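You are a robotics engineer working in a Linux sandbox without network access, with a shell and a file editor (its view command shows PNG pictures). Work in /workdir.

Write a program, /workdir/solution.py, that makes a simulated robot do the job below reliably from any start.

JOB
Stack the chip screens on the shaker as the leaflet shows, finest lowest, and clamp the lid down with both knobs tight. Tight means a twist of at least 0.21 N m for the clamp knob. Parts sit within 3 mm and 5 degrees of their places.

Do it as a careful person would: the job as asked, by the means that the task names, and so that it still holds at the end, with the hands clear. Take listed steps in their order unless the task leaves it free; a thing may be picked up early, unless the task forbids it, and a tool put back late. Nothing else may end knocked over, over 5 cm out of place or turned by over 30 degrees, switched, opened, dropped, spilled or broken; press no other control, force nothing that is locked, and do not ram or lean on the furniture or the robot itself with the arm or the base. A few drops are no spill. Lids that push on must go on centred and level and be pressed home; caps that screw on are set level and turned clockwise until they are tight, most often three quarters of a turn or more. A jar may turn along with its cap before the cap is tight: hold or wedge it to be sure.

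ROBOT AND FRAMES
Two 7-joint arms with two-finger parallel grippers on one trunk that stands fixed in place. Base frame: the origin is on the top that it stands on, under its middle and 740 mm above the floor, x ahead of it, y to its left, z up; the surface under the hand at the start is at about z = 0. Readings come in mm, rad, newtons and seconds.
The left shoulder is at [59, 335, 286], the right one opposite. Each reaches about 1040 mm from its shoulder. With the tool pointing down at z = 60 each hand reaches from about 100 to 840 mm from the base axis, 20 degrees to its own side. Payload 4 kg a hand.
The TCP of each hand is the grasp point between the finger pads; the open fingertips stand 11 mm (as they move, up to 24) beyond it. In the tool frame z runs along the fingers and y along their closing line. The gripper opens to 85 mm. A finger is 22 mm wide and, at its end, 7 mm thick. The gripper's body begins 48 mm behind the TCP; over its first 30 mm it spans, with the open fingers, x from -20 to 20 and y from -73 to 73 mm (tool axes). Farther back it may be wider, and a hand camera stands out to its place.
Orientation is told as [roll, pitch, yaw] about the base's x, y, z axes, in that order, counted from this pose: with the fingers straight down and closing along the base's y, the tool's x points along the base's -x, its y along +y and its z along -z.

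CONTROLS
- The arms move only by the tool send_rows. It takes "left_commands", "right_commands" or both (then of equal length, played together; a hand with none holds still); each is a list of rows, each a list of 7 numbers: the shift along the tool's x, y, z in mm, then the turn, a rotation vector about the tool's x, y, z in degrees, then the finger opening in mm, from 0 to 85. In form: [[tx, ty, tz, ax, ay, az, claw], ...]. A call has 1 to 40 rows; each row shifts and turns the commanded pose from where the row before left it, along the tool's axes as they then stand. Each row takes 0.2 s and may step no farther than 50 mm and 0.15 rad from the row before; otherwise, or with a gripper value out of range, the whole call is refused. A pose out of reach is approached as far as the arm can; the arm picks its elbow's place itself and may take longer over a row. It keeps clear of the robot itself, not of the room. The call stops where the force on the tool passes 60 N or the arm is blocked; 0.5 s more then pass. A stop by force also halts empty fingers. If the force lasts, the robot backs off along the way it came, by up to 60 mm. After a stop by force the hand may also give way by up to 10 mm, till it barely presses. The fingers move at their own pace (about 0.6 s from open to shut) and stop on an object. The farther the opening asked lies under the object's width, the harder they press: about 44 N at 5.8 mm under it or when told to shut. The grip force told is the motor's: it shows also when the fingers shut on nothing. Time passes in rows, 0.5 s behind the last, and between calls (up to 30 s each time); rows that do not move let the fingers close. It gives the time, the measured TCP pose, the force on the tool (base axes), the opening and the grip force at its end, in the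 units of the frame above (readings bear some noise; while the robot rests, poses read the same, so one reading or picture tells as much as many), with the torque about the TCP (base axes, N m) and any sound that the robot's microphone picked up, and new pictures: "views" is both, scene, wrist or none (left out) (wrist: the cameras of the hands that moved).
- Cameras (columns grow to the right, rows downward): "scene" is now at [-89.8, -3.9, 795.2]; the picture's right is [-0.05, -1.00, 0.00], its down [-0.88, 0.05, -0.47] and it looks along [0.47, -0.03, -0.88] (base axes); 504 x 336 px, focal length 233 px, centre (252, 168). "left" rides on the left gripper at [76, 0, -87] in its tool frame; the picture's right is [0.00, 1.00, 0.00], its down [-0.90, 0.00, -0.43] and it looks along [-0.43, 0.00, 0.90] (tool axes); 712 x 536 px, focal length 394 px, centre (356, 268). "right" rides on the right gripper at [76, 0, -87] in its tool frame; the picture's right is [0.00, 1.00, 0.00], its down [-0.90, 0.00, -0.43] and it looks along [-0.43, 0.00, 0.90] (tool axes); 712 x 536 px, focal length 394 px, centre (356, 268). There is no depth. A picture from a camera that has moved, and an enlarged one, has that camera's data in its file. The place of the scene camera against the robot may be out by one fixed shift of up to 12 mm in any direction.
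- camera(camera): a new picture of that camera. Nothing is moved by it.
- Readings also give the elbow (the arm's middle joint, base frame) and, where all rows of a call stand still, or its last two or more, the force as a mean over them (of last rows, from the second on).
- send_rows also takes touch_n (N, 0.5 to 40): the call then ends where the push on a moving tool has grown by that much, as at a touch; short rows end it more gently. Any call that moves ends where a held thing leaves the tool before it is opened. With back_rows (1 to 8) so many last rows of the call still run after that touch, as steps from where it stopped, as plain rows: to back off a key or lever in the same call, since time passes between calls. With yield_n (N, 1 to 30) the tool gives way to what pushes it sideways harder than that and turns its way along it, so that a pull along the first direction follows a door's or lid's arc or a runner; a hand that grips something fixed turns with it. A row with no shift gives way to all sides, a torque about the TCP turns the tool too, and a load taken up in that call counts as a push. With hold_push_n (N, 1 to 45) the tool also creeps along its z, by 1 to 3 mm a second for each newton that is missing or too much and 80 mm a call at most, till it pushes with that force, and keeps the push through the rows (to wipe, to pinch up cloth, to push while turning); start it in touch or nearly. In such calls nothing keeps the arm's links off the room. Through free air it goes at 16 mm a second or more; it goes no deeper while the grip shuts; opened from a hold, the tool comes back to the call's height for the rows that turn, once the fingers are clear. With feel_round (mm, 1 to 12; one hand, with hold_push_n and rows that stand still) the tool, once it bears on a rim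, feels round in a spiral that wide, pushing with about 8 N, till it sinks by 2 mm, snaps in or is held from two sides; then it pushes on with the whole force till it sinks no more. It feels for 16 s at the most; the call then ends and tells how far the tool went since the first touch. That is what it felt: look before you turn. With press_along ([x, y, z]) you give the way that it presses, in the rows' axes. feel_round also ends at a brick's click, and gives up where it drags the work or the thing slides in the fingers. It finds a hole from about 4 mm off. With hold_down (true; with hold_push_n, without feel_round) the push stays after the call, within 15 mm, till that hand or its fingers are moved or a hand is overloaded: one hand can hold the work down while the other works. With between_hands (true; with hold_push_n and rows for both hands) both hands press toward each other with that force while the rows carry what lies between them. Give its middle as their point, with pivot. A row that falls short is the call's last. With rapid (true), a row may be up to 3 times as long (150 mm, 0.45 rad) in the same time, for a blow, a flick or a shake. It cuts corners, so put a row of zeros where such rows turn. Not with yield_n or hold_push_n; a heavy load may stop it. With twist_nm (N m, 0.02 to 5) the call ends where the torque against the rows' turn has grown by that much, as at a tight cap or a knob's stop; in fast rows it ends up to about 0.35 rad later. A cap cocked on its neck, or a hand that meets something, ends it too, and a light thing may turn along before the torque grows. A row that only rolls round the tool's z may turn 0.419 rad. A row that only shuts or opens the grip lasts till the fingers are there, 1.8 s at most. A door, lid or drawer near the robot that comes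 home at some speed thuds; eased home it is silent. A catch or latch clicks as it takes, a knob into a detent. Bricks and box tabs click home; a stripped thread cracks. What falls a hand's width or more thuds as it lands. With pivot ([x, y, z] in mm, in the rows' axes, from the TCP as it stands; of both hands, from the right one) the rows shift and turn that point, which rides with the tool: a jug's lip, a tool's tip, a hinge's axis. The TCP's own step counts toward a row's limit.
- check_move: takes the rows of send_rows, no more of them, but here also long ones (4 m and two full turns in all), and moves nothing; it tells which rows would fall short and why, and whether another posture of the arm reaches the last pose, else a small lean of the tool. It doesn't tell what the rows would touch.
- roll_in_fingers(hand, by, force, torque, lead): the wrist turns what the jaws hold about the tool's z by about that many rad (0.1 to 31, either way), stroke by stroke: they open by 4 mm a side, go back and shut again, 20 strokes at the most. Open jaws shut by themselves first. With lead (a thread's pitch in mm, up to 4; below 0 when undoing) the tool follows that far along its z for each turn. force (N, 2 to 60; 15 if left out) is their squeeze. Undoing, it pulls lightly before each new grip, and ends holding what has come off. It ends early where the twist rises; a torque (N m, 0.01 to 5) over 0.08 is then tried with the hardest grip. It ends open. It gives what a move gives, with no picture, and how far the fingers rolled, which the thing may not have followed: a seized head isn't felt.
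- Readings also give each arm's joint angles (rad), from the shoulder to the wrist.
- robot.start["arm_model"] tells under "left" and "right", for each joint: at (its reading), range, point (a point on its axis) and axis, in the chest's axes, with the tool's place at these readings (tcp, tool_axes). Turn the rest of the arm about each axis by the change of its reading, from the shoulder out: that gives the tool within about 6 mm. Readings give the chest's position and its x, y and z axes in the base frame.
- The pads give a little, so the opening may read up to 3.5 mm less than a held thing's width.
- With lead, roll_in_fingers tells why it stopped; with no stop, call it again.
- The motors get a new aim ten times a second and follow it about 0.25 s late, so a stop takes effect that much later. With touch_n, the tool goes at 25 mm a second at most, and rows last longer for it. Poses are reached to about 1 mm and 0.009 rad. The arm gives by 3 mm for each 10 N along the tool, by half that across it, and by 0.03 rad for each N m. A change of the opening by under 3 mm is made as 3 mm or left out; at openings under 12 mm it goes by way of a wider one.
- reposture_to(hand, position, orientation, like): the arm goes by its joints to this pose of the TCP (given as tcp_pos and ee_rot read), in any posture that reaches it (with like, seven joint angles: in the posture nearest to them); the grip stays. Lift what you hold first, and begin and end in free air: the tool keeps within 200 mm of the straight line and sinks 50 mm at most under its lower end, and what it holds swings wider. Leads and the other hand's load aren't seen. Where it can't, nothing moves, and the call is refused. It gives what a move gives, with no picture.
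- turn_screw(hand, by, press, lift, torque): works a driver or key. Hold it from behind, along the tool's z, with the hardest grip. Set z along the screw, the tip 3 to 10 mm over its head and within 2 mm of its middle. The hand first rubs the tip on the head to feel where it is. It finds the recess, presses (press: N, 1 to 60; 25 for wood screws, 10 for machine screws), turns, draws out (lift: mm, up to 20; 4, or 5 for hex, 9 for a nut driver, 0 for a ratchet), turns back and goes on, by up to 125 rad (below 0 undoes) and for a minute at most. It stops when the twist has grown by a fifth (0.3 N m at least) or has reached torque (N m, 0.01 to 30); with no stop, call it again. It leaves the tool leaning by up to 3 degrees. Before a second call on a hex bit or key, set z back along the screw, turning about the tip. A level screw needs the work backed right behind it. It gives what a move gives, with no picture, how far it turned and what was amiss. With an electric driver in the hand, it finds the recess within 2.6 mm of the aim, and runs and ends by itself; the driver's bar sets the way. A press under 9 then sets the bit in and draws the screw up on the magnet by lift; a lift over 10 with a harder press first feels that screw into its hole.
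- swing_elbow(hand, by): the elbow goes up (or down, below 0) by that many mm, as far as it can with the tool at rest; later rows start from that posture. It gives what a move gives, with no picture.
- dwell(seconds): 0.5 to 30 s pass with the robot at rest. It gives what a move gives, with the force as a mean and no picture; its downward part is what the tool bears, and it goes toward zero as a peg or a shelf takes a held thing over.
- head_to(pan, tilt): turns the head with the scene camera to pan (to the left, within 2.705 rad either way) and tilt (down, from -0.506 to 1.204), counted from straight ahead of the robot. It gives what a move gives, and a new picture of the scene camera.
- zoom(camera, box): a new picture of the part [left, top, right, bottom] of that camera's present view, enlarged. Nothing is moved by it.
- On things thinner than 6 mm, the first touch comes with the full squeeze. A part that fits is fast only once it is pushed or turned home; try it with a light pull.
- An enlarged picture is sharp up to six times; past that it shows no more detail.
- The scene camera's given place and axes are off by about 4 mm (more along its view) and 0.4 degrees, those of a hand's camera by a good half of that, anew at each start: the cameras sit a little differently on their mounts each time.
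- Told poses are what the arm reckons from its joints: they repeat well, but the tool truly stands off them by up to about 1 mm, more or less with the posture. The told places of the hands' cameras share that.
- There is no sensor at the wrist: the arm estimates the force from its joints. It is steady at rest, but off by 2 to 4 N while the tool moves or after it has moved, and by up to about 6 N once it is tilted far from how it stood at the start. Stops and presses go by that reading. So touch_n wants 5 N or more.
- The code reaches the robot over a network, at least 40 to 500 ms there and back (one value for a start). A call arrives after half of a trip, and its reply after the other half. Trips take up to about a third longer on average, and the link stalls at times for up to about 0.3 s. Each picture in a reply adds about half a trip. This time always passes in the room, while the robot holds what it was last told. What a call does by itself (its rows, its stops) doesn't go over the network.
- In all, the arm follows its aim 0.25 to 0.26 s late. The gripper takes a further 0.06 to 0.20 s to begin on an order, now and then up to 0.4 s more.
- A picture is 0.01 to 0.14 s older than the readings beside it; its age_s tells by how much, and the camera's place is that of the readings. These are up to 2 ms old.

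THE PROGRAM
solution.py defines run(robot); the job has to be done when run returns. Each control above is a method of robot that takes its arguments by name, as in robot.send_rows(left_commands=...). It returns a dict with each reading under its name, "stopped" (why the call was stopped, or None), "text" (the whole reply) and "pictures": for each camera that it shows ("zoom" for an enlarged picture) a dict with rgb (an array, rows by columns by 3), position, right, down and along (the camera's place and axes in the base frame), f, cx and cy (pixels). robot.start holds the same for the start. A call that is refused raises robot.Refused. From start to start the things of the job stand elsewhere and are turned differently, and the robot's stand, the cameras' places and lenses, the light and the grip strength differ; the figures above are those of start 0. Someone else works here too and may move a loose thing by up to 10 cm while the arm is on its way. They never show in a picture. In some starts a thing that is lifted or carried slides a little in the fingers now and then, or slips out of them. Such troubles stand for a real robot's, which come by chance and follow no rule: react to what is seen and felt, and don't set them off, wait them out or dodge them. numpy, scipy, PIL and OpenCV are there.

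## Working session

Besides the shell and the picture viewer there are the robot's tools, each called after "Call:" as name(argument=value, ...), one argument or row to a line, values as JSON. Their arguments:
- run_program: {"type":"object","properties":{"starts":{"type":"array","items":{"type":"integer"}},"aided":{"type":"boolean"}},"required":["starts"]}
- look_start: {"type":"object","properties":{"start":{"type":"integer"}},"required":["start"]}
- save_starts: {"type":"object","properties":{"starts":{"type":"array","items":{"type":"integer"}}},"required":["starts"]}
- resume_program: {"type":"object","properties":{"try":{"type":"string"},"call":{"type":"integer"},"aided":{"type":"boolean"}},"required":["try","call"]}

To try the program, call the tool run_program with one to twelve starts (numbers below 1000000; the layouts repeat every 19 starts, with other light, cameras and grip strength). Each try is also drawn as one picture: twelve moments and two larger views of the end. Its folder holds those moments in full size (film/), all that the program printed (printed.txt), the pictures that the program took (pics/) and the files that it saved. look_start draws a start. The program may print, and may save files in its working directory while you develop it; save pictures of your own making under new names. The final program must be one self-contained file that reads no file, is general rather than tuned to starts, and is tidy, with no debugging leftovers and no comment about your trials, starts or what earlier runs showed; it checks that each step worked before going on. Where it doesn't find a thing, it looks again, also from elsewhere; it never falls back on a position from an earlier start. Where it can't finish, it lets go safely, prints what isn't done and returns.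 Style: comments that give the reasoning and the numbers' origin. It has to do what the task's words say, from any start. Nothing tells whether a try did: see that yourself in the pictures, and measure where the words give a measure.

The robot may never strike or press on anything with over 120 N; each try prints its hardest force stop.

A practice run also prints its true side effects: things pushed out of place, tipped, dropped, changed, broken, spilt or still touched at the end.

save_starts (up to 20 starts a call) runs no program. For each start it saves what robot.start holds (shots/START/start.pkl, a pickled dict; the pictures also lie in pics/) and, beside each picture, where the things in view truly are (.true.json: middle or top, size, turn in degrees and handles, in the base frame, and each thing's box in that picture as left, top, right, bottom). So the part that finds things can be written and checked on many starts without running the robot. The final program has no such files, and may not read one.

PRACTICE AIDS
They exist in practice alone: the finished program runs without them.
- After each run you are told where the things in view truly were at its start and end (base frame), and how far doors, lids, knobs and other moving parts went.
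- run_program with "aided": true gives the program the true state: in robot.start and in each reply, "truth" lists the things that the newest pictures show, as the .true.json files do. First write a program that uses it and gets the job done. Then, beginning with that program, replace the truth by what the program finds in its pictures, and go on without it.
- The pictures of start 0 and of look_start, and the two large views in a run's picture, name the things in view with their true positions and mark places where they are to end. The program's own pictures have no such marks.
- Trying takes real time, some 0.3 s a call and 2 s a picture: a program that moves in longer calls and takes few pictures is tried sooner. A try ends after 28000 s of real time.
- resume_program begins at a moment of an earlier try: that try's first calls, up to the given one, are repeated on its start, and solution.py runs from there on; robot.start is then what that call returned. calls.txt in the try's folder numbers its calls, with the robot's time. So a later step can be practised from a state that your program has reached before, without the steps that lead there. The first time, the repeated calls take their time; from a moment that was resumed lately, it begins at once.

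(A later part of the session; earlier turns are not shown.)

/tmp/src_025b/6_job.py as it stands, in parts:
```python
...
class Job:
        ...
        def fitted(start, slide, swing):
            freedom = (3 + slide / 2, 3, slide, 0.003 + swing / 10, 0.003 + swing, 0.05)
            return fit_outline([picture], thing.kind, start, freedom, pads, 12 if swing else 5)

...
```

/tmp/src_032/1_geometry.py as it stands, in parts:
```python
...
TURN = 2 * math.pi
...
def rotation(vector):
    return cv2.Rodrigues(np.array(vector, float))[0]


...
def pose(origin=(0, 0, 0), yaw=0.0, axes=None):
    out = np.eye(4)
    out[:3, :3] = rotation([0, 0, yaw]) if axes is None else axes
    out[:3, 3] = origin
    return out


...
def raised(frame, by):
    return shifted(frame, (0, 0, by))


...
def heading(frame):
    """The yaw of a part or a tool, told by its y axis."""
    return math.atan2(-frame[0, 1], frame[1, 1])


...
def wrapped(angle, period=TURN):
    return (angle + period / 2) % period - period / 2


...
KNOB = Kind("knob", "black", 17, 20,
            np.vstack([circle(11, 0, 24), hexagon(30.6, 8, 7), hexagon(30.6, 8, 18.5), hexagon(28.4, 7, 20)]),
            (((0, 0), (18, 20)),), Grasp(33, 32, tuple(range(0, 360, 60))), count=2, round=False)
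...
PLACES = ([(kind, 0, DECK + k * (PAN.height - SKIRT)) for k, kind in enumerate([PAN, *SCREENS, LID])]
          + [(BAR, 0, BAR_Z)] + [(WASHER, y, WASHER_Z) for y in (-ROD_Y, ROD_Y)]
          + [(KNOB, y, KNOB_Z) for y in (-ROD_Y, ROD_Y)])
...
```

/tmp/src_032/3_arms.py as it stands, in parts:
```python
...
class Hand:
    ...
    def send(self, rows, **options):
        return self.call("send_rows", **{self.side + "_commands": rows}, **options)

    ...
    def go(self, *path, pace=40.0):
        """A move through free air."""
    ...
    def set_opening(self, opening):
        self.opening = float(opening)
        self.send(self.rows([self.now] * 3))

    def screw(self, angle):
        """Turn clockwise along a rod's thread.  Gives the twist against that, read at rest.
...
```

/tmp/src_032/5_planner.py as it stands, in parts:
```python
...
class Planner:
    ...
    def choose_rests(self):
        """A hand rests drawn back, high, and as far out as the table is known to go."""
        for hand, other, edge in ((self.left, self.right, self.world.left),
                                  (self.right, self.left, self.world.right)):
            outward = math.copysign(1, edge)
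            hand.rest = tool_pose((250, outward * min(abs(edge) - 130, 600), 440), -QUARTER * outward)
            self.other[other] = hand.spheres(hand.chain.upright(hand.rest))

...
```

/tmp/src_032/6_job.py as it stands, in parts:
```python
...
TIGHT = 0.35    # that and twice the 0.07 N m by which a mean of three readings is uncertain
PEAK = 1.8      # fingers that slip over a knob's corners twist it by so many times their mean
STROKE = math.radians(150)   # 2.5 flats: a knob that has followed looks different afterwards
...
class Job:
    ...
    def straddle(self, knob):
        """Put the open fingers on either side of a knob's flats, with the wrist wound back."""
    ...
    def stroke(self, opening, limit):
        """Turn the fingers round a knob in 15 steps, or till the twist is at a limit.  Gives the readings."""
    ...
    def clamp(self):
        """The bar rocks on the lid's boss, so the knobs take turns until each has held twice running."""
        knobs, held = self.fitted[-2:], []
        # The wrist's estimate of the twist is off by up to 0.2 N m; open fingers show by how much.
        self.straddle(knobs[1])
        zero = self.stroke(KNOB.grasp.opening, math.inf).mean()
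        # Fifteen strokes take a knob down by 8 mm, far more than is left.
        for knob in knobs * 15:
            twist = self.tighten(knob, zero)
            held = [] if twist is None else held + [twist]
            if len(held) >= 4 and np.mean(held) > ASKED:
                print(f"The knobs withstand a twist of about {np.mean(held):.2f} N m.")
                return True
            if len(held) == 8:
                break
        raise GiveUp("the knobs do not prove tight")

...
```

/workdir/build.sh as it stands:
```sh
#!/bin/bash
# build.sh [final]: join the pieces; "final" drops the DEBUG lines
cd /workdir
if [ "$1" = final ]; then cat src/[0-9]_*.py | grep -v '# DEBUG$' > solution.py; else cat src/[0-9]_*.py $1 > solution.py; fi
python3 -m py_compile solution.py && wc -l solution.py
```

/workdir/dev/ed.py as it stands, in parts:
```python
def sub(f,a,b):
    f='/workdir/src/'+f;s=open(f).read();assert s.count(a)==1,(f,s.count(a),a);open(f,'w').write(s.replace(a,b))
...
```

```bash
cd /workdir; for d in runs/033_start172 runs/033_start168 runs/025_start121 runs/025_start113 runs/027_start134; do echo $d; grep -h "stroke\|withstand" $d/log.txt | cut -c1-170; done; sed -n 1,60p src/1_geometry.py
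```

```text
runs/033_start172
[581 1246]    stroke -267 14  -29 zero -0.05 mean 0.00 [ 0.07 -0.02  0.22  0.12 -0.11  0.01] 229.0 -1.276
[611 1288]    stroke -103 14  28 zero -0.05 mean 0.01 [-0.   -0.07 -0.04  0.09  0.04  0.13] 229.0 -1.541
[639 1328]    stroke -267 14  29 zero -0.05 mean 0.04 [ 0.02 -0.05 -0.04  0.15 -0.03  0.1 ] 228.5 -0.763
[669 1369]    stroke -103 14  -29 zero -0.05 mean 0.03 [-0.02 -0.03  0.06  0.07  0.13  0.14] 228.5 -0.915
[699 1409]    stroke -267 14  -10 zero -0.05 mean 0.15 [0.25 0.18 0.32 0.28 0.09 0.13] 228.0 -1.201
[719 1437]    stroke -103 4  -28 zero -0.05 mean 0.29 [0.06 0.28 0.47 0.38] 228.0 0.278
[749 1476]    stroke -267 14 stayed 1 zero -0.05 mean 0.13 [-0.08  0.02  0.15  0.07  0.3   0.1 ] 227.4 -1.023
[779 1518]    stroke -103 14  -23 zero -0.05 mean 0.17 [0.18 0.51 0.02 0.08 0.07 0.19] 228.0 -0.838
[809 1560]    stroke -267 14 stayed 2 zero -0.05 mean 0.14 [ 0.06  0.17  0.23 -0.01  0.05  0.13] 227.4 -0.944
[839 1601]    stroke -103 14 stayed 2 zero -0.05 mean 0.14 [0.03 0.24 0.27 0.02 0.29 0.22] 227.4 -1.274
[869 1642]    stroke -267 14 stayed 4 zero -0.05 mean 0.18 [ 0.07  0.35  0.16 -0.12  0.24  0.08] 227.4 -0.749
[899 1683]    stroke -103 14 stayed 2 zero -0.05 mean 0.14 [ 0.04  0.23  0.09  0.08  0.33 -0.03] 227.4 -1.141
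[899 1683] The knobs withstand a twist of about 0.27 N m.
runs/033_start168
[635 1529]    stroke -367 14  -29 zero -0.01 mean 0.02 [ 0.   -0.24 -0.09  0.   -0.04 -0.09] 229.0 -1.127
[665 1575]    stroke -203 14  -29 zero -0.01 mean 0.04 [ 0.03 -0.01  0.14 -0.03 -0.05  0.01] 229.0 -0.747
[695 1618]    stroke -367 14  29 zero -0.01 mean 0.04 [ 0.    0.15  0.14  0.07 -0.06  0.05] 228.5 -1.587
[725 1665]    stroke -203 14  -28 zero -0.01 mean 0.04 [ 0.15  0.11  0.04  0.25  0.   -0.01] 228.5 -1.21
[755 1711]    stroke -367 14 stayed 7 zero -0.01 mean 0.23 [0.22 0.34 0.19 0.06 0.51 0.15] 228.0 -0.976
[785 1759]    stroke -203 14 stayed -6 zero -0.01 mean 0.19 [0.14 0.11 0.12 0.21 0.14 0.25] 228.0 -0.6
[812 1799]    stroke -367 14 stayed 2 zero -0.01 mean 0.16 [0.1  0.27 0.32 0.16 0.26 0.13] 228.0 -0.709
[842 1844]    stroke -203 14  18 zero -0.01 mean 0.16 [ 0.28  0.23  0.03  0.43 -0.03 -0.08] 228.0 -1.021
[872 1890]    stroke -367 14 stayed 5 zero -0.01 mean 0.17 [0.22 0.19 0.   0.11 0.17 0.23] 228.0 -0.559
[902 1936]    stroke -203 14 stayed 8 zero -0.01 mean 0.18 [ 0.12 -0.01  0.24  0.19  0.05  0.45] 227.4 -0.272
[932 1980]    stroke -367 14 stayed 4 zero -0.01 mean 0.23 [0.03 0.16 0.27 0.14 0.23 0.43] 228.0 -0.515
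[959 2023]    stroke -203 14 stayed 6 zero -0.01 mean 0.24 [0.08 0.34 0.19 0.01 0.43 0.21] 227.4 -0.316
[959 2023] The knobs withstand a twist of about 0.37 N m.
runs/025_start121
[625 1228]    stroke -268 14  -29 zero -0.06 mean 0.01 [ 0.03  0.05  0.02 -0.05  0.13  0.04] 229.0 -1.292
[655 1270]    stroke -104 14  -30 zero -0.06 mean 0.02 [-0.08  0.03  0.07  0.05  0.02  0.02] 229.0 -1.129
[685 1311]    stroke -268 14  30 zero -0.06 mean -0.01 [ 0.16  0.07 -0.07  0.01 -0.03  0.06] 228.5 -0.719
[715 1353]    stroke -104 14  28 zero -0.06 mean 0.01 [-0.1  -0.01  0.09  0.1  -0.14 -0.07] 228.5 -0.536
[745 1392]    stroke -268 14  10 zero -0.06 mean 0.16 [0.19 0.16 0.35 0.36 0.28 0.34] 228.0 -0.958
[775 1434]    stroke -104 14  15 zero -0.06 mean 0.07 [ 0.09  0.1  -0.14  0.11  0.14  0.17] 228.0 -0.838
[804 1473]    stroke -268 14 stayed 2 zero -0.06 mean 0.17 [0.07 0.35 0.19 0.01 0.19 0.13] 227.4 -0.901
[834 1514]    stroke -104 14  27 zero -0.06 mean 0.12 [-0.06  0.16  0.17 -0.03  0.2   0.1 ] 227.4 -0.979
[864 1554]    stroke -268 14 stayed 1 zero -0.06 mean 0.16 [0.08 0.14 0.27 0.15 0.17 0.29] 227.4 -0.843
[894 1597]    stroke -104 14 stayed 2 zero -0.06 mean 0.18 [0.17 0.26 0.16 0.16 0.41 0.14] 226.9 -0.408
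[924 1636]    stroke -268 14 stayed 0 zero -0.06 mean 0.08 [ 0.07  0.27  0.1  -0.    0.06  0.1 ] 227.4 -0.805
[954 1679]    stroke -104 14 stayed 0 zero -0.06 mean 0.14 [-0.17  0.24  0.35 -0.09  0.21  0.28] 226.9 -0.384
[954 1679] The knobs withstand a twist of about 0.25 N m.
runs/025_start113
[681 1388]    stroke -166 14  -30 zero 0.10 mean -0.01 [-0.03  0.03 -0.04  0.1  -0.07  0.08] 229.0 -0.963
[708 1432]    stroke -2 14  29 zero 0.10 mean -0.01 [-0.02  0.01  0.11  0.01 -0.03  0.13] 225.9 -0.801
[734 1471]    stroke -166 14  11 zero 0.10 mean 0.14 [0.17 0.26 0.13 0.21 0.21 0.28] 228.5 -1.412
[764 1518]    stroke -2 14  14 zero 0.10 mean 0.07 [ 0.16 -0.01  0.2   0.12 -0.04  0.23] 226.5 -1.21
[792 1560]    stroke -166 14 stayed 3 zero 0.10 mean 0.16 [0.12 0.21 0.13 0.13 0.29 0.24] 228.0 -1.531
[815 1596]    stroke -2 7 stayed -5 zero 0.10 mean 0.25 [0.13 0.15 0.07 0.39 0.39 0.42] 226.5 -0.283
[845 1641]    stroke -166 14 stayed 2 zero 0.10 mean 0.15 [ 0.06  0.4   0.23 -0.07  0.32  0.18] 228.0 -0.578
[875 1687]    stroke -2 14 stayed 0 zero 0.10 mean 0.20 [0.17 0.28 0.13 0.2  0.27 0.31] 226.5 -1.257
[875 1687] The knobs withstand a twist of about 0.33 N m.
runs/027_start134
[570 1181]    stroke -267 14  -28 zero -0.10 mean 0.02 [-0.03 -0.05  0.11  0.07  0.02  0.06] 229.0 -1.765
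[596 1220]    stroke -103 14  29 zero -0.10 mean 0.07 [0.07 0.09 0.06 0.05 0.06 0.07] 229.0 -0.817
[626 1260]    stroke -267 14  -30 zero -0.10 mean 0.08 [0.11 0.08 0.22 0.13 0.08 0.09] 228.5 -1.236
[656 1301]    stroke -103 14  29 zero -0.10 mean 0.09 [0.   0.16 0.16 0.18 0.14 0.06] 228.5 -1.264
[673 1324]    stroke -267 4  -28 zero -0.10 mean 0.33 [0.24 0.23 0.24 0.58] 228.0 -0.009
[692 1350]    stroke -103 3  23 zero -0.10 mean 0.35 [0.27 0.4  0.38] 228.0 1.147
[722 1388]    stroke -267 14  10 zero -0.10 mean 0.28 [0.25 0.01 0.5  0.37 0.16 0.4 ] 228.0 -1.223
[741 1414]    stroke -103 3  22 zero -0.10 mean 0.42 [0.2  0.58 0.47] 228.0 0.764
[761 1438]    stroke -267 4 stayed 4 zero -0.10 mean 0.35 [0.25 0.35 0.31 0.47] 227.4 0.318
[791 1477]    stroke -103 14  11 zero -0.10 mean 0.23 [ 0.13  0.1   0.28  0.31 -0.01  0.33] 228.0 -1.36
[820 1516]    stroke -267 13 stayed 3 zero -0.10 mean 0.31 [0.19 0.23 0.54 0.22 0.25 0.61] 227.4 -1.194
[839 1542]    stroke -103 3 stayed 3 zero -0.10 mean 0.40 [0.42 0.41 0.35] 227.4 0.33
[862 1570]    stroke -267 7 stayed 2 zero -0.10 mean 0.32 [0.19 0.19 0.29 0.41 0.16 0.54] 227.4 -0.209
[886 1601]    stroke -103 8 stayed 2 zero -0.10 mean 0.27 [-0.02  0.44  0.11  0.16  0.54  0.43] 227.4 -0.478
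[886 1601] The knobs withstand a twist of about 0.38 N m.
"""Stack the chip screens on the shaker as the leaflet shows, and clamp the lid down.

The leaflet's order: catch pan; blue, green, yellow and red screen (finest first, size
labels to the front); lid; clamp bar; two washers; two knobs.

The hand cameras find every part by its colour and fit its outline.  The right hand,
whose camera is first calibrated on the shaker, does all the fitting together.  A part
that it cannot take in a useful grip is first put down on a free spot, by either hand.
Each part is measured on the table, in the fingers and in its place.

Units are mm, rad, N and s; a pose is a 4 x 4 matrix in the base frame.
"""
import copy
import functools
import itertools
import math
from dataclasses import dataclass, field

import cv2
import numpy as np
from scipy.optimize import least_squares
from scipy.spatial.distance import cdist
from scipy.spatial.transform import Rotation

QUARTER = math.pi / 2
TURN = 2 * math.pi


class Setback(Exception):
    """A step did not work; it may be tried again."""


class GiveUp(Exception):
    """The job cannot be finished."""


# ---------------------------------------------------------------- poses

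TOOL_DOWN = np.diag([-1.0, 1.0, -1.0])   # the tool's axes at roll = pitch = yaw = 0


def rotation(vector):
    return cv2.Rodrigues(np.array(vector, float))[0]


def rotation_vector(matrix):
    return cv2.Rodrigues(np.array(matrix[:3, :3]))[0][:, 0]


def pose(origin=(0, 0, 0), yaw=0.0, axes=None):
    out = np.eye(4)
    out[:3, :3] = rotation([0, 0, yaw]) if axes is None else axes
    out[:3, 3] = origin
    return out


def told_pose(origin, axes):
    """A pose from three axes as the robot tells them, rounded and so not quite square."""
    return pose(origin, axes=Rotation.from_matrix(np.transpose(axes)).as_matrix())
```

```bash
cd /workdir && grep -l "slow10\|impacts" runs/*/log.txt; for f in $(grep -l "impacts" runs/*/log.txt); do echo $f; cut -c1-130 $f | head -50; done; for f in $(grep -l "def trial\|exp_twist" runs/*/solution.py); do echo $f; done; cat dev/exp_twist.py | head -40
```

```text
runs/022_start108/log.txt
runs/023_start108/log.txt
runs/024_start108/log.txt
runs/022_start108/log.txt
-267 dry f 0.1 turned 0 mean -0.003 [-0.03 -0.33  0.84]
     T [ 0.03  0.04 -0.01 -0.01  0.11  0.06 -0.08  0.05 -0.07 -0.01 -0.1  -0.05]
     W [53.3 53.3 53.3 53.3 53.3 53.3 53.3 53.3 53.3 53.3 53.3 53.3]
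-267 slow5 f 20.0 turned 5 mean 0.167 [-0.29 -0.23  0.96]
     T [ 0.13 -0.06  0.06  0.36  0.27  0.29  0.16  0.07  0.13  0.3   0.12  0.18]
     W [32.8  32.67 32.13 32.13 32.67 32.8  32.8  32.67 32.13 32.13 32.53 32.8 ]
-103 slow5 f 19.3 turned 5 mean 0.172 [-1.15 -0.39  1.65]
     T [0.1  0.09 0.13 0.32 0.16 0.14 0.2  0.1  0.08 0.26 0.3  0.17]
     W [32.8  32.53 32.13 32.13 32.67 32.8  32.8  32.67 32.13 32.13 32.53 32.8 ]
cont4 the right hand fell 2 mm short
cont4 the right hand fell 165 mm short
cont12 the right hand fell 1 mm short
cont12 the right hand fell 165 mm short
cont23 the right hand fell 2 mm short
cont23 the right hand fell 165 mm short
cont23 the right hand fell 1 mm short
cont23 the right hand fell 165 mm short
low26 the right hand fell 1 mm short
low26 the right hand fell 164 mm short
high38 the right hand fell 1 mm short
high38 the right hand fell 165 mm short
impacts the right hand fell 2 mm short
impacts the right hand fell 165 mm short
wiggle the right hand fell 1 mm short
wiggle the right hand fell 165 mm short
roll the right hand fell 1 mm short
roll the right hand fell 165 mm short
side y2 the right hand fell 1 mm short
side y2 the right hand fell 164 mm short
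tilt x4 the right hand fell 1 mm short
tilt x4 the right hand fell 164 mm short
tilt y8 the right hand fell 0 mm short
tilt y8 the right hand fell 165 mm short
side x4 the right hand fell 1 mm short
side x4 the right hand fell 164 mm short
side y4 the right hand fell 1 mm short
side y4 the right hand fell 164 mm short
slow10 the right hand fell 2 mm short
slow10 the right hand fell 164 mm short
runs/023_start108/log.txt
[ 1.01  1.03  2.21  1.68 -0.88  2.05 -3.06]
slow10 the right hand fell 2 mm short
slow10 the right hand fell 167 mm short
cont4 the right hand fell 1 mm short
cont4 the right hand fell 165 mm short
cont12 the right hand fell 1 mm short
cont12 the right hand fell 165 mm short
cont23 the right hand fell 1 mm short
cont23 the right hand fell 165 mm short
cont23 the right hand fell 2 mm short
cont23 the right hand fell 165 mm short
low26 the right hand fell 2 mm short
low26 the right hand fell 166 mm short
high38 the right hand fell 5 mm short
high38 the right hand fell 168 mm short
impacts the right hand fell 2 mm short
impacts the right hand fell 166 mm short
wiggle the right hand fell 1 mm short
wiggle the right hand fell 165 mm short
roll the right hand fell 1 mm short
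roll the right hand fell 165 mm short
side y2 the right hand fell 1 mm short
side y2 the right hand fell 165 mm short
tilt x4 the right hand fell 2 mm short
tilt x4 the right hand fell 165 mm short
tilt y8 the right hand fell 2 mm short
tilt y8 the right hand fell 166 mm short
side x4 the right hand fell 2 mm short
side x4 the right hand fell 166 mm short
side y4 the right hand fell 1 mm short
side y4 the right hand fell 165 mm short
slow10 the right hand fell 2 mm short
slow10 the right hand fell 165 mm short
runs/024_start108/log.txt
[ 1.02  0.17  1.02  1.67 -0.15  1.38 -0.62]
[-0.29  0.16 -0.54  1.63  0.09  1.37  1.54]
-267 slow10 f 20.1 turned 2 mean 0.170 [-1.37  0.16  1.05]
-103 slow10 f 19.7 turned 2 mean 0.139 [-1.25  0.24  0.85]
-267 cont4 f 19.8 turned 1 mean -0.180 [-0.3 -1.1  2.1]
-103 cont4 f 19.4 turned 1 mean 0.140 [-0.6  0.1  0.5]
-267 cont12 f 20.2 turned 0 mean 0.080 [0.4 2.7 0.1]
-103 cont12 f 19.6 turned 1 mean 0.030 [-0.6 -2.   2.6]
-267 cont23 f 19.5 turned 2 mean 0.010 [-0.7 -1.9  1.3]
-103 cont23 f 19.9 turned 1 mean -0.250 [-0.5 -1.4 -0.2]
-267 cont23 f 19.6 turned 1 mean -0.140 [-0.6 -1.4  0. ]
-103 cont23 f 19.4 turned 2 mean 0.040 [-4.4 -3.3  2.2]
-267 low26 f 19.9 turned 0 mean -0.130 [-0.7 -0.1 -1.7]
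-103 low26 f 19.5 turned 1 mean 0.390 [-1.4  0.8  0.4]
-267 high38 f 19.6 turned 0 mean 0.120 [-1.1 -0.9  1.1]
-103 high38 f 19.5 turned 0 mean 0.150 [-0.8  1.1  1.4]
-267 impacts f 19.8 turned 0 mean 0.000 
-103 impacts f 19.9 turned 0 mean 0.000 
-267 wiggle f 19.3 turned 0 mean 0.000 
-103 wiggle f 20.2 turned 0 mean 0.000 
    3.997 None
-267 roll f 20.1 turned 1 mean 0.000 
    3.997 None
-103 roll f 19.7 turned 1 mean 0.000 
-267 side y2 f 19.7 turned 1 mean 0.180 [ 0.9  1.6 -0.1]
-103 side y2 f 19.7 turned 1 mean 0.220 [ 1.3  1.8 -0.3]
-267 tilt x4 f 19.5 turned 0 mean 0.170 [1.1 0.3 0.2]
-103 tilt x4 f 19.8 turned 0 mean 0.260 [-0.8 -3.   1.4]
-267 tilt y8 f 19.6 turned 1 mean 0.200 [0.5 0.8 0. ]
-103 tilt y8 f 19.5 turned 1 mean 0.200 [-0.2 -3.7  0.5]
-267 side x4 f 19.6 turned 1 mean 0.290 [ 2.5 -1.5  0.3]
-103 side x4 f 19.4 turned 1 mean 0.330 [ 5.6 -6.7 -0.8]
-267 side y4 f 20.1 turned 0 mean 0.310 [0.  9.6 0.6]
-103 side y4 f 19.7 turned 1 mean 0.150 [ 2.8  5.9 -1. ]
-267 slow10 f 19.8 turned 1 mean 0.124 [ 0.19 -0.29  0.38]
-103 slow10 f 19.9 turned 1 mean 0.173 [-1.6  -0.28  0.36]
runs/022_start108/solution.py
runs/023_start108/solution.py
runs/024_start108/solution.py


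import builtins
def print(*a):
    with open("log.txt", "a") as f: builtins.print(*a, file=f)
def yaw_of(robot, y):
    t = [t for t in robot.camera(camera="right")["truth"] if "knob" in t["name"] and abs(t["centre"][1] - y) < 20]
    return t[0]["yaw"] if t else float("nan")
def stroke(h, robot, p, grip, height=32, steps=12, look=4):
    tool = tool_pose(p + (0, 0, height), math.radians(275))
    h.opening = 53.0
    h.go(raised(h.now, 1), pose(raised(tool, 35)[:3, 3], axes=h.now[:3, :3]), raised(tool, 35), pace=20)
    h.lower(tool, 4, 8); h.settle(tool)
    y0 = yaw_of(robot, p[1]); h.set_opening(grip); T, Y, F = [], [], []
    for k in range(steps):
        r = h.call("send_rows", right_commands=[[0, 0, 0, 0, 0, 120 / steps / 2, grip]] * 2 + [[0] * 6 + [grip]] * 2)
        T.append(r["right_torque"][2]); F.append(h.force)
        if k % look == look - 1: Y.append(round(wrapped(y0 - yaw_of(robot, p[1]) - 60, 360) + 60))
    w, f = h.width, r["right_finger_force"]
    h.set_opening(53); h.go(raised(h.now, 35), pace=20)
    return np.array(T), Y, np.mean(F, 0).round(1), w, f
def run(robot):
    h = Hand(robot, "right"); h.opening = 53.0
    K = {"A": np.array([415.05, -16.9, 228.3]), "B": np.array([415.1, 147.1, 228.3])}
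    for name in "AB" * 8:
        T, Y, F, w, f = stroke(h, robot, K[name], 0)
        K[name][2] -= Y[-1] / 360 * 1.25 if Y[-1] == Y[-1] else 0
        print(name, "T", T.reshape(3, 4).mean(1).round(2), "mean %.3f" % T.mean(), "turned", Y, F, w, f, K[name][2].round(2))
    for name, grip, height in [("A", 53, 32), ("A", 0, 32), ("A", 53, 32), ("A", 0, 26), ("A", 0, 38), ("B", 53, 32), ("B", 0, 32), ("B", 0, 26), ("B", 0, 38)]:
        T, Y, F, w, f = stroke(h, robot, K[name], grip, height, 24, 24)
        print(name, grip, height, "mean %.3f sd %.3f" % (T.mean(), T.std()), "turned", Y, F, w, f)
```

```bash
cd /workdir && grep -n "KNOB\b.*=\|KNOB_Z\|PITCH =" src/1_geometry.py; grep -n "^KNOB" -B8 -A8 src/1_geometry.py; grep -n "def fingertip" -A12 src/1_geometry.py; grep -n "class Grasp" -A14 src/1_geometry.py
```

```text
187:PITCH = 1.25              # of the M8 rods
210:KNOB = Kind("knob", "black", 17, 20,
241:KNOB_Z = WASHER_Z + WASHER.height
244:          + [(KNOB, y, KNOB_Z) for y in (-ROD_Y, ROD_Y)])
202-LID = Kind("lid", "black", 60, 30, tray(30), (((0, 0), (60, 30)),), Grasp(26, 38, ANY_YAW))
203-# The bar's sides mirror the table, so only its top shows as metal.
204-BAR = Kind("clamp bar", "metal", 99, 12, block((-13, 13), np.linspace(-98, 98, 15), (0, 12)),
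205-           (((-13, -98, 0), (13, 98, 12)),), Grasp(26, 26, (90, 270), slides=(0, -55, 55)), round=False,
206-           edges=(block((-13, 13), np.linspace(-98, 98, 15), [12]),
207-                  *(circle(4.8, 12) + (0, y, 0) for y in (-ROD_Y, ROD_Y))))
208-WASHER = Kind("washer", "orange", 12, 6, np.vstack([circle(12, 0.2), circle(12, 5.9)]),
209-              (((0, 0), (12, 6)),), Grasp(24, 24.8, ANY_YAW), count=2)
210:KNOB = Kind("knob", "black", 17, 20,
211-            np.vstack([circle(11, 0, 24), hexagon(30.6, 8, 7), hexagon(30.6, 8, 18.5), hexagon(28.4, 7, 20)]),
212-            (((0, 0), (18, 20)),), Grasp(33, 32, tuple(range(0, 360, 60))), count=2, round=False)
213-KINDS = [PAN, *SCREENS, LID, BAR, WASHER, KNOB]
214-
215-# The shaker's frame lies on the table under the seat ring; its label faces -x.
216-DECK = 40.0               # the top of its base
217-SEAT_RING = np.vstack([circle(64, DECK, 72), circle(64, DECK + 8, 72)])
218-BOLTS = [np.vstack([circle(4.8, DECK + 2, 18), circle(4.8, DECK + 4, 18)]) + (x, y, 0)
--
233-                      (EASEL_DEPTH, SHEET_HALF + 6, SHEET_HEIGHT * (k + 1) / 24 + 6)) for k in range(24)),
234-               round=False)
235-
236-# The places in the leaflet's order, as kind, y and z in the shaker's frame.  Each tray
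237-# raises the stack by its height less the skirt; the bar lies on the lid's boss.
238-LID_Z = DECK + 5 * (PAN.height - SKIRT)
239-BAR_Z = LID_Z + LID.height
240-WASHER_Z = BAR_Z + BAR.height
241:KNOB_Z = WASHER_Z + WASHER.height
242-PLACES = ([(kind, 0, DECK + k * (PAN.height - SKIRT)) for k, kind in enumerate([PAN, *SCREENS, LID])]
243-          + [(BAR, 0, BAR_Z)] + [(WASHER, y, WASHER_Z) for y in (-ROD_Y, ROD_Y)]
244-          + [(KNOB, y, KNOB_Z) for y in (-ROD_Y, ROD_Y)])
245-
246-
247-# ---------------------------------------------------------------- the robot's bulk
248-# Spheres are rows of x, y, z and radius.
249-
254:def fingertip(opening):
255-    """How far the tips stand beyond the TCP: they swing on 57 mm links, 11 (open) to 24."""
256-    return math.sqrt(57.0 ** 2 - (opening / 2 - 5) ** 2) - 32.7
257-
258-
259-def gripper_spheres(opening):
260-    """The fingers with their links, and the housing, in the tool's frame."""
261-    gap, tip = opening / 2, fingertip(opening)
262-    knuckle = np.array([gap + 19, tip - 52])
263-    link = np.array([55 + opening / 12, -63 - opening * 0.28])
264-    side = [(x, gap + 4, tip - 4, 4) for x in (-7, 0, 7)] + [(0, 22, -70, 24)]
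265-    for x in (-6, 6):
266-        side += [(x, gap + 7, tip - back, 7) for back in (13, 24, 35)]
158:class Grasp:
159-    width: float          # of what comes between the pads
160-    height: float         # of the TCP over the part's underside; the tips are 24 mm lower
161-    yaws: tuple           # of the tool, in degrees
162-    offsets: tuple = (0,)  # of the TCP from the part's middle, along the closing line
163-    slides: tuple = (0,)   # across the closing line; these serve only in tight corners
164-
165-    @property
166-    def opening(self):
167-        """For the approach: 10 mm to spare on either side."""
168-        return self.width + 20
169-
170-
171-@dataclass(frozen=True, eq=False)
172-class Kind:
```

```bash
cd /workdir && cat dev/setup.py | head -60; sed -n 1,75p src/4_world.py; grep -h "calibrated\|found" runs/033_start172/log.txt | cut -c1-420; tail -4 runs/032_start172/calls.txt
```

```text
import sys;sys.path.insert(0,'/workdir/dev')
from fake import *
def setup(seed):
    F=Fake(seed);install(F);S.print=lambda *a:None;job=S.Job(F);W=job.world
    for a,b in zip([W.shaker,W.leaflet]+W.things,[F.W.shaker,F.W.leaflet]+F.W.things): a.pose=b.pose.copy()
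    W.far,W.left,W.right=F.W.far,F.W.left-60,W.shaker.pose[1,3]-600;W.table[:]=1;job.planner.choose_rests();return F,job,W


# ---------------------------------------------------------------- what stands where

@dataclass(eq=False)
class Thing:
    kind: Kind
    pose: np.ndarray = None      # None while it is not known
    last: np.ndarray = None      # where it was before it went missing
    scale: float = 0.0           # of the picture that gave its pose, pixels to the mm
    in_sight: bool = False       # it showed in the last picture
    state: str = "loose"         # loose, held or placed
    upset: bool = False          # it may lie on something else, or any way up
    squared: bool = False        # its pose's axes run along its wires
    votes: np.ndarray = field(default_factory=lambda: np.zeros(4))   # see label_signs
    bad_spots: list = field(default_factory=list)   # poses not to put it down in again

    @property
    def askew(self):
        """Known not to lie flat on the table."""
        return self.pose is not None and (self.pose[2, 3] > 1 or tilt(self.pose) > 0.01)

    def lose(self, upset=False):
        self.upset |= upset or self.askew
        if self.pose is not None:
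            self.last = self.pose
        self.pose, self.scale, self.state = None, 0.0, "loose"
        self.forget_label()

    def forget_label(self):
        self.squared, self.votes = False, np.zeros(4)

    @property
    def label_known(self):
        """Seen on the pose's -x, or seen not to be on any of the other three sides."""
        return self.squared and (self.votes[0] > 0 or np.all(self.votes[1:] < 0))

    def read_label(self, picture):
        turn = mesh_turn(picture, self.pose)
        if turn is not None:
            if self.squared and abs(turn) > 0.15:
                self.forget_label()
            self.pose, self.squared = self.pose @ pose(yaw=turn), True
        if self.squared:
            votes = self.votes + label_signs(picture, self.kind, self.pose)
            quarter = int(votes.argmax())
            self.pose, self.votes = self.pose @ pose(yaw=quarter * QUARTER), np.roll(votes, -quarter)


def gap_to(solids, frame, spheres):
    """The least distance from any of the spheres to any of a body's solids."""
    local = carried(inverse(frame), spheres[:, :3])
    turned = np.column_stack([np.hypot(local[:, 0], local[:, 1]), local[:, 2]])
    least = math.inf
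    for low, high in solids:
        points = local if len(low) == 3 else turned
        beyond = np.maximum(np.maximum(low - points, points - high), 0)
        least = min(least, np.min(np.sqrt(np.einsum("ij,ij->i", beyond, beyond)) - spheres[:, 3]))
    return least


class World:
    """All that has been seen: the shaker, the leaflet, the parts and the table's extent."""

    def __init__(self):
        self.shaker, self.leaflet = Thing(SHAKER), Thing(LEAFLET)
        self.things = [Thing(kind) for kind in KINDS for _ in range(kind.count)]
        self.leaflet_score = 0.0
        self.table = np.zeros(MAP_SHAPE, np.uint8)   # 1 where it has been seen, bare or under a part
        # The hands start out in free air over this stretch; beyond it there may be walls.
        self.far, self.right, self.left = 560.0, -520.0, 520.0
        self.firm = None   # the least and the greatest y at which the table is sure to be

    def loose(self, kind):
        return [thing for thing in self.things if thing.kind is kind and thing.state == "loose"]
[11 36] calibrated [1.   2.46 0.21] [-5.5 -0.1  1.7] 1.0 [ 414.74 -184.72] 0.004 0.25 5
[13 42] found [('shaker', 415.0, -185.0), ('leaflet', 540.0, -383.0), ('catch pan', 546.0, 62.0), ('blue screen', 195.0, -587.0), ('green screen', 305.0, 14.0), ('yellow screen', 402.0, -573.0), ('red screen', 207.0, 217.0), ('lid', 429.0, -377.0), ('clamp bar', 199.0, -119.0), ('washer', 317.0, -115.0), ('washer', 284.0, -251.0), ('knob', 120.0, -255.0), ('knob', 301.0, -331.0)] 566.0 -864.0 743.4454851002978
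1014 1820.1 s send_rows
1015 1821.7 s send_rows
1016 1821.7 s camera
1017 1825.8 s send_rows
```

```bash
cd /workdir && cat > /tmp/tail4.py <<'EOF'


import builtins
np.set_printoptions(precision=2, suppress=True, linewidth=200)
def print(*a):
    with open("log.txt", "a") as f: builtins.print(*a, file=f)
def run(robot):
    job = Job(robot); W = job.world; h = job.right
    W.shaker.pose = pose((414.74, -184.72, 0), 0.004)
    W.leaflet.pose = pose((540, -383, 0))
    W.far, W.right, W.left = 566.0, -864.0, 743.0
    job.planner.choose_rests()
    h.lens.mount = pose((1, 2.46, 0.21), axes=rotation(np.array([-5.5, -0.1, 1.7]) / 1000))
    for t, (kind, y, z) in zip(W.things, PLACES):
        t.pose = W.shaker.pose @ pose((0, y, z - (0.5 if kind is KNOB else 0))); t.state = "placed"
    knobs = W.things[-2:]
    h.opening = 53.0
    def true_yaw(knob):
        t = [t for t in robot.camera(camera="right")["truth"] if "knob" in t["name"] and abs(t["centre"][1] - knob.pose[1, 3]) < 20]
        return t[0]["yaw"] if t else float("nan")
    R = {}
    for n in range(4):
        for k, knob in enumerate(knobs):
            for grip in (53.0, 0.0):
                y = true_yaw(knob)
                if y == y: knob.pose = pose(knob.pose[:3, 3], math.radians(y + 90))
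                job.straddle(knob)
                off = math.degrees(wrapped(heading(h.now) - math.radians(true_yaw(knob)), TURN / 6))
                h.set_opening(grip)
                T = [h.screw(math.radians(6)) for _ in range(25)]
                f = h.send([[0] * 6 + [grip]])["right_finger_force"]
                h.set_opening(53); h.go(raised(h.now, 70), pace=20)
                R.setdefault((k, grip), []).append(T)
                print(n, k, grip, "f", f, "off %.0f" % off, "mean %.3f sd %.3f" % (np.mean(T[5:]), np.std(T[5:])), "yaw", y, true_yaw(knob))
    for k in (0, 1):
        zero = np.mean(R[k, 53.0]); T = np.array(R[k, 0.0])[:, 5:] - zero
        print("knob", k, "zero %.3f" % zero, "mean %.3f" % T.mean(), "by phase", T.reshape(-1, 10).mean(0))
        print("   dry along the stroke", np.mean(R[k, 53.0], 0).reshape(5, 5).mean(1))
EOF
./build.sh /tmp/tail4.py
```

```text
2103 solution.py
```

Call:
resume_program(
  try="032_start172",
  call=1016,
  aided=true,
)

```text
start 172: the program ran to its end; ended at 2735 s after 680 calls; force stops 0; side effects: none; picture: runs/034_start172/film.png
truly, at the start (base frame, mm): catch pan middle [546.0, 64.0, 18.0], turned 104.0 degrees; blue screen middle [194.0, -586.0, 18.0], turned 29.0 degrees; green screen middle [304.0, 16.0, 18.0], turned -72.0 degrees; yellow screen middle [400.0, -574.0, 18.0], turned -99.0 degrees; red screen middle [207.0, 220.0, 18.0], turned -124.0 degrees; screen lid middle [428.0, -377.0, 15.0], turned 81.0 degrees; clamp bar middle [200.0, -118.0, 6.0], turned 90.0 degrees; nylon washer middle [284.0, -251.0, 3.0], turned -4.0 degrees; nylon washer middle [318.0, -115.0, 3.0], turned 37.0 degrees; clamp knob middle [120.0, -253.0, 10.0], turned -29.0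 degrees; clamp knob middle [302.0, -330.0, 10.0], turned -111.0 degrees
truly, at the end (base frame, mm): catch pan middle [416.0, -185.0, 58.0], turned -166.0 degrees; blue screen middle [415.0, -186.0, 86.0], turned -90.0 degrees; green screen middle [415.0, -185.0, 114.0], turned -90.0 degrees; yellow screen middle [415.0, -184.0, 142.0], turned -90.0 degrees; red screen middle [415.0, -184.0, 170.0], turned -90.0 degrees; screen lid middle [415.0, -184.0, 195.0], turned 82.0 degrees; clamp bar middle [415.0, -186.0, 216.0], turned 90.0 degrees; nylon washer middle [416.0, -103.0, 225.0], turned -7.0 degrees; nylon washer middle [415.0, -267.0, 225.0], turned -54.0 degrees; clamp knob middle [415.0, -103.0, 238.0], turned -119.0 degrees; clamp knob middle [415.0, -267.0, 238.0], turned 145.0 degrees; leaflet middle [634.0, -385.0, 133.0], turned -90.0 degrees
```

```bash
cd /workdir && cat runs/034_start172/log.txt
```

```text
   inspect knob [-0.1  0.3 -0.7] [ -0.3  -0.5 -30. ] s0.97 v1.00 e0.14
0 0 53.0 f 0.1 off -0 mean -0.118 sd 0.071 yaw 157.0 157.0
   inspect knob [-0.1  0.2 -0.3] [-0.3 -0.4 29.8] s0.99 v1.00 e0.13
0 0 0.0 f 22.8 off -0 mean 0.128 sd 0.105 yaw 157.0 153.0
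   inspect knob [-0.   0.  -0.4] [ 0.   0.2 29.3] s0.79 v1.00 e0.17
0 1 53.0 f 0.0 off -1 mean -0.111 sd 0.072 yaw -107.0 -107.0
   inspect knob [ 0.1 -0.  -0.1] [  0.    0.4 -30.1] s0.79 v1.00 e0.16
0 1 0.0 f 22.3 off -0 mean 0.046 sd 0.139 yaw -107.0 -110.0
   inspect knob [-0.3  0.4 -0.4] [-0.7 -0.7 30.1] s0.97 v1.00 e0.15
1 0 53.0 f 0.0 off 0 mean -0.107 sd 0.068 yaw 153.0 153.0
   inspect knob [-0.1  0.4 -0.8] [ -0.5  -0.6 -29.8] s0.96 v1.00 e0.18
1 0 0.0 f 22.5 off 0 mean 0.069 sd 0.154 yaw 153.0 150.0
   inspect knob [ 0.  0. -1.] [-0.1  0.2 28.1] s0.81 v1.00 e0.20
1 1 53.0 f 0.1 off -2 mean -0.122 sd 0.054 yaw -110.0 -110.0
   inspect knob [-0.   0.  -0.5] [ -0.   0. -30.] s0.82 v1.00 e0.20
1 1 0.0 f 23.1 off 0 mean 0.066 sd 0.120 yaw -110.0 -113.0
   inspect knob [ 0.   0.3 -0.8] [ -0.3  -0.3 -29.5] s0.96 v1.00 e0.14
2 0 53.0 f 0.0 off 1 mean -0.137 sd 0.075 yaw 150.0 150.0
   inspect knob [-0.1  0.4 -1. ] [ -0.4  -0.7 -30. ] s0.99 v1.00 e0.19
2 0 0.0 f 23.0 off -0 mean 0.016 sd 0.139 yaw 150.0 147.0
   inspect knob [ 0.1 -0.  -0.6] [-0.   0.3 28.5] s0.78 v1.00 e0.18
2 1 53.0 f 0.0 off -1 mean -0.149 sd 0.089 yaw -113.0 -113.0
   inspect knob [ 0.1  0.  -1. ] [ -0.1   0.4 -30.5] s0.79 v1.00 e0.19
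2 1 0.0 f 23.0 off -0 mean 0.027 sd 0.129 yaw -113.0 -116.0
   inspect knob [-0.1  0.3 -0.9] [-0.6 -0.3 30.2] s0.97 v1.00 e0.14
3 0 53.0 f 0.1 off -0 mean -0.162 sd 0.089 yaw 147.0 147.0
   inspect knob [-0.1  0.4 -0.9] [-0.6 -0.3 30.3] s0.97 v1.00 e0.15
3 0 0.0 f 22.7 off 0 mean 0.023 sd 0.132 yaw 147.0 145.0
   inspect knob [ 0.1  0.  -1.2] [ -0.1   0.1 -29.3] s0.81 v1.00 e0.21
3 1 53.0 f 0.1 off 1 mean -0.194 sd 0.073 yaw -116.0 -116.0
   inspect knob [ 0.1  0.  -0.4] [ -0.1   0.3 -30.1] s0.78 v1.00 e0.19
3 1 0.0 f 22.0 off 0 mean -0.063 sd 0.143 yaw -116.0 -119.0
knob 0 zero -0.134 mean 0.193 by phase [0.16 0.01 0.28 0.3  0.19 0.11 0.06 0.27 0.3  0.26]
   dry along the stroke [-0.15 -0.14 -0.11 -0.15 -0.13]
knob 1 zero -0.148 mean 0.167 by phase [0.11 0.   0.3  0.26 0.19 0.07 0.01 0.27 0.27 0.19]
   dry along the stroke [-0.17 -0.15 -0.15 -0.12 -0.16]
```

```bash
cd /workdir && cat > /tmp/e.py <<'EOF'
import sys; sys.path.insert(0, "dev")
from ed import sub
sub("6_job.py", '''        knobs, held = self.fitted[-2:], []
        # The wrist's estimate of the twist is off by up to 0.2 N m; open fingers show by how much.
        self.straddle(knobs[1])
        zero = self.stroke(KNOB.grasp.opening, math.inf).mean()
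        # Fifteen strokes take a knob down by 8 mm, far more than is left.
        for knob in knobs * 15:
            twist''', '''        knobs, held, zero = self.fitted[-2:], [], None
        # Fifteen strokes take a knob down by 8 mm, far more than is left.
        for knob in knobs * 15:
            # The wrist's estimate of the twist is off by up to 0.2 N m, and that drifts.  Open
            # fingers show by how much: at first, and afresh for each pair of strokes that count.
            if zero is None or len(held) % 2:
                self.straddle(knob)
                zero = self.stroke(KNOB.grasp.opening, math.inf).mean()
            twist''')
sub("6_job.py", "            if len(held) == 8:\n", "            if len(held) == 12:\n")
sub("6_job.py", "PEAK = 1.8      # fingers", "PEAK = 1.6      # fingers")
EOF
python3 /tmp/e.py && ./build.sh dev/tail.py && grep -n "def clamp" -A22 solution.py && dev/many.sh 3 11 2>&1 | grep -v ^FAKE | cut -c1-200
```

```text
2098 solution.py
1985:    def clamp(self):
1986-        """The bar rocks on the lid's boss, so the knobs take turns until each has held twice running."""
1987-        knobs, held, zero = self.fitted[-2:], [], None
1988-        # Fifteen strokes take a knob down by 8 mm, far more than is left.
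1989-        for knob in knobs * 15:
1990-            # The wrist's estimate of the twist is off by up to 0.2 N m, and that drifts.  Open
1991-            # fingers show by how much: at first, and afresh for each pair of strokes that count.
1992-            if zero is None or len(held) % 2:
1993-                self.straddle(knob)
1994-                zero = self.stroke(KNOB.grasp.opening, math.inf).mean()
1995-            twist = self.tighten(knob, zero)
1996-            held = [] if twist is None else held + [twist]
1997-            if len(held) >= 4 and np.mean(held) > ASKED:
1998-                print(f"The knobs withstand a twist of about {np.mean(held):.2f} N m.")
1999-                return True
2000-            if len(held) == 12:
2001-                break
2002-        raise GiveUp("the knobs do not prove tight")
2003-
2004-    # ---- the whole
2005-
2006-    def recover(self):
2007-        """After a setback, leave both hands empty and off what they were at."""
3 OK t1422 cpu76 picks28 rep3 pics125 gap2 0  
11 OK t1244 cpu68 picks24 rep1 pics100 gap2 0  
```

```bash
cd /workdir && ./build.sh final && cp solution.py /tmp/final_035.py && rm -rf /tmp/src_035 && cp -r src /tmp/src_035 && grep -c DEBUG solution.py
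```

```text
2056 solution.py
0
```

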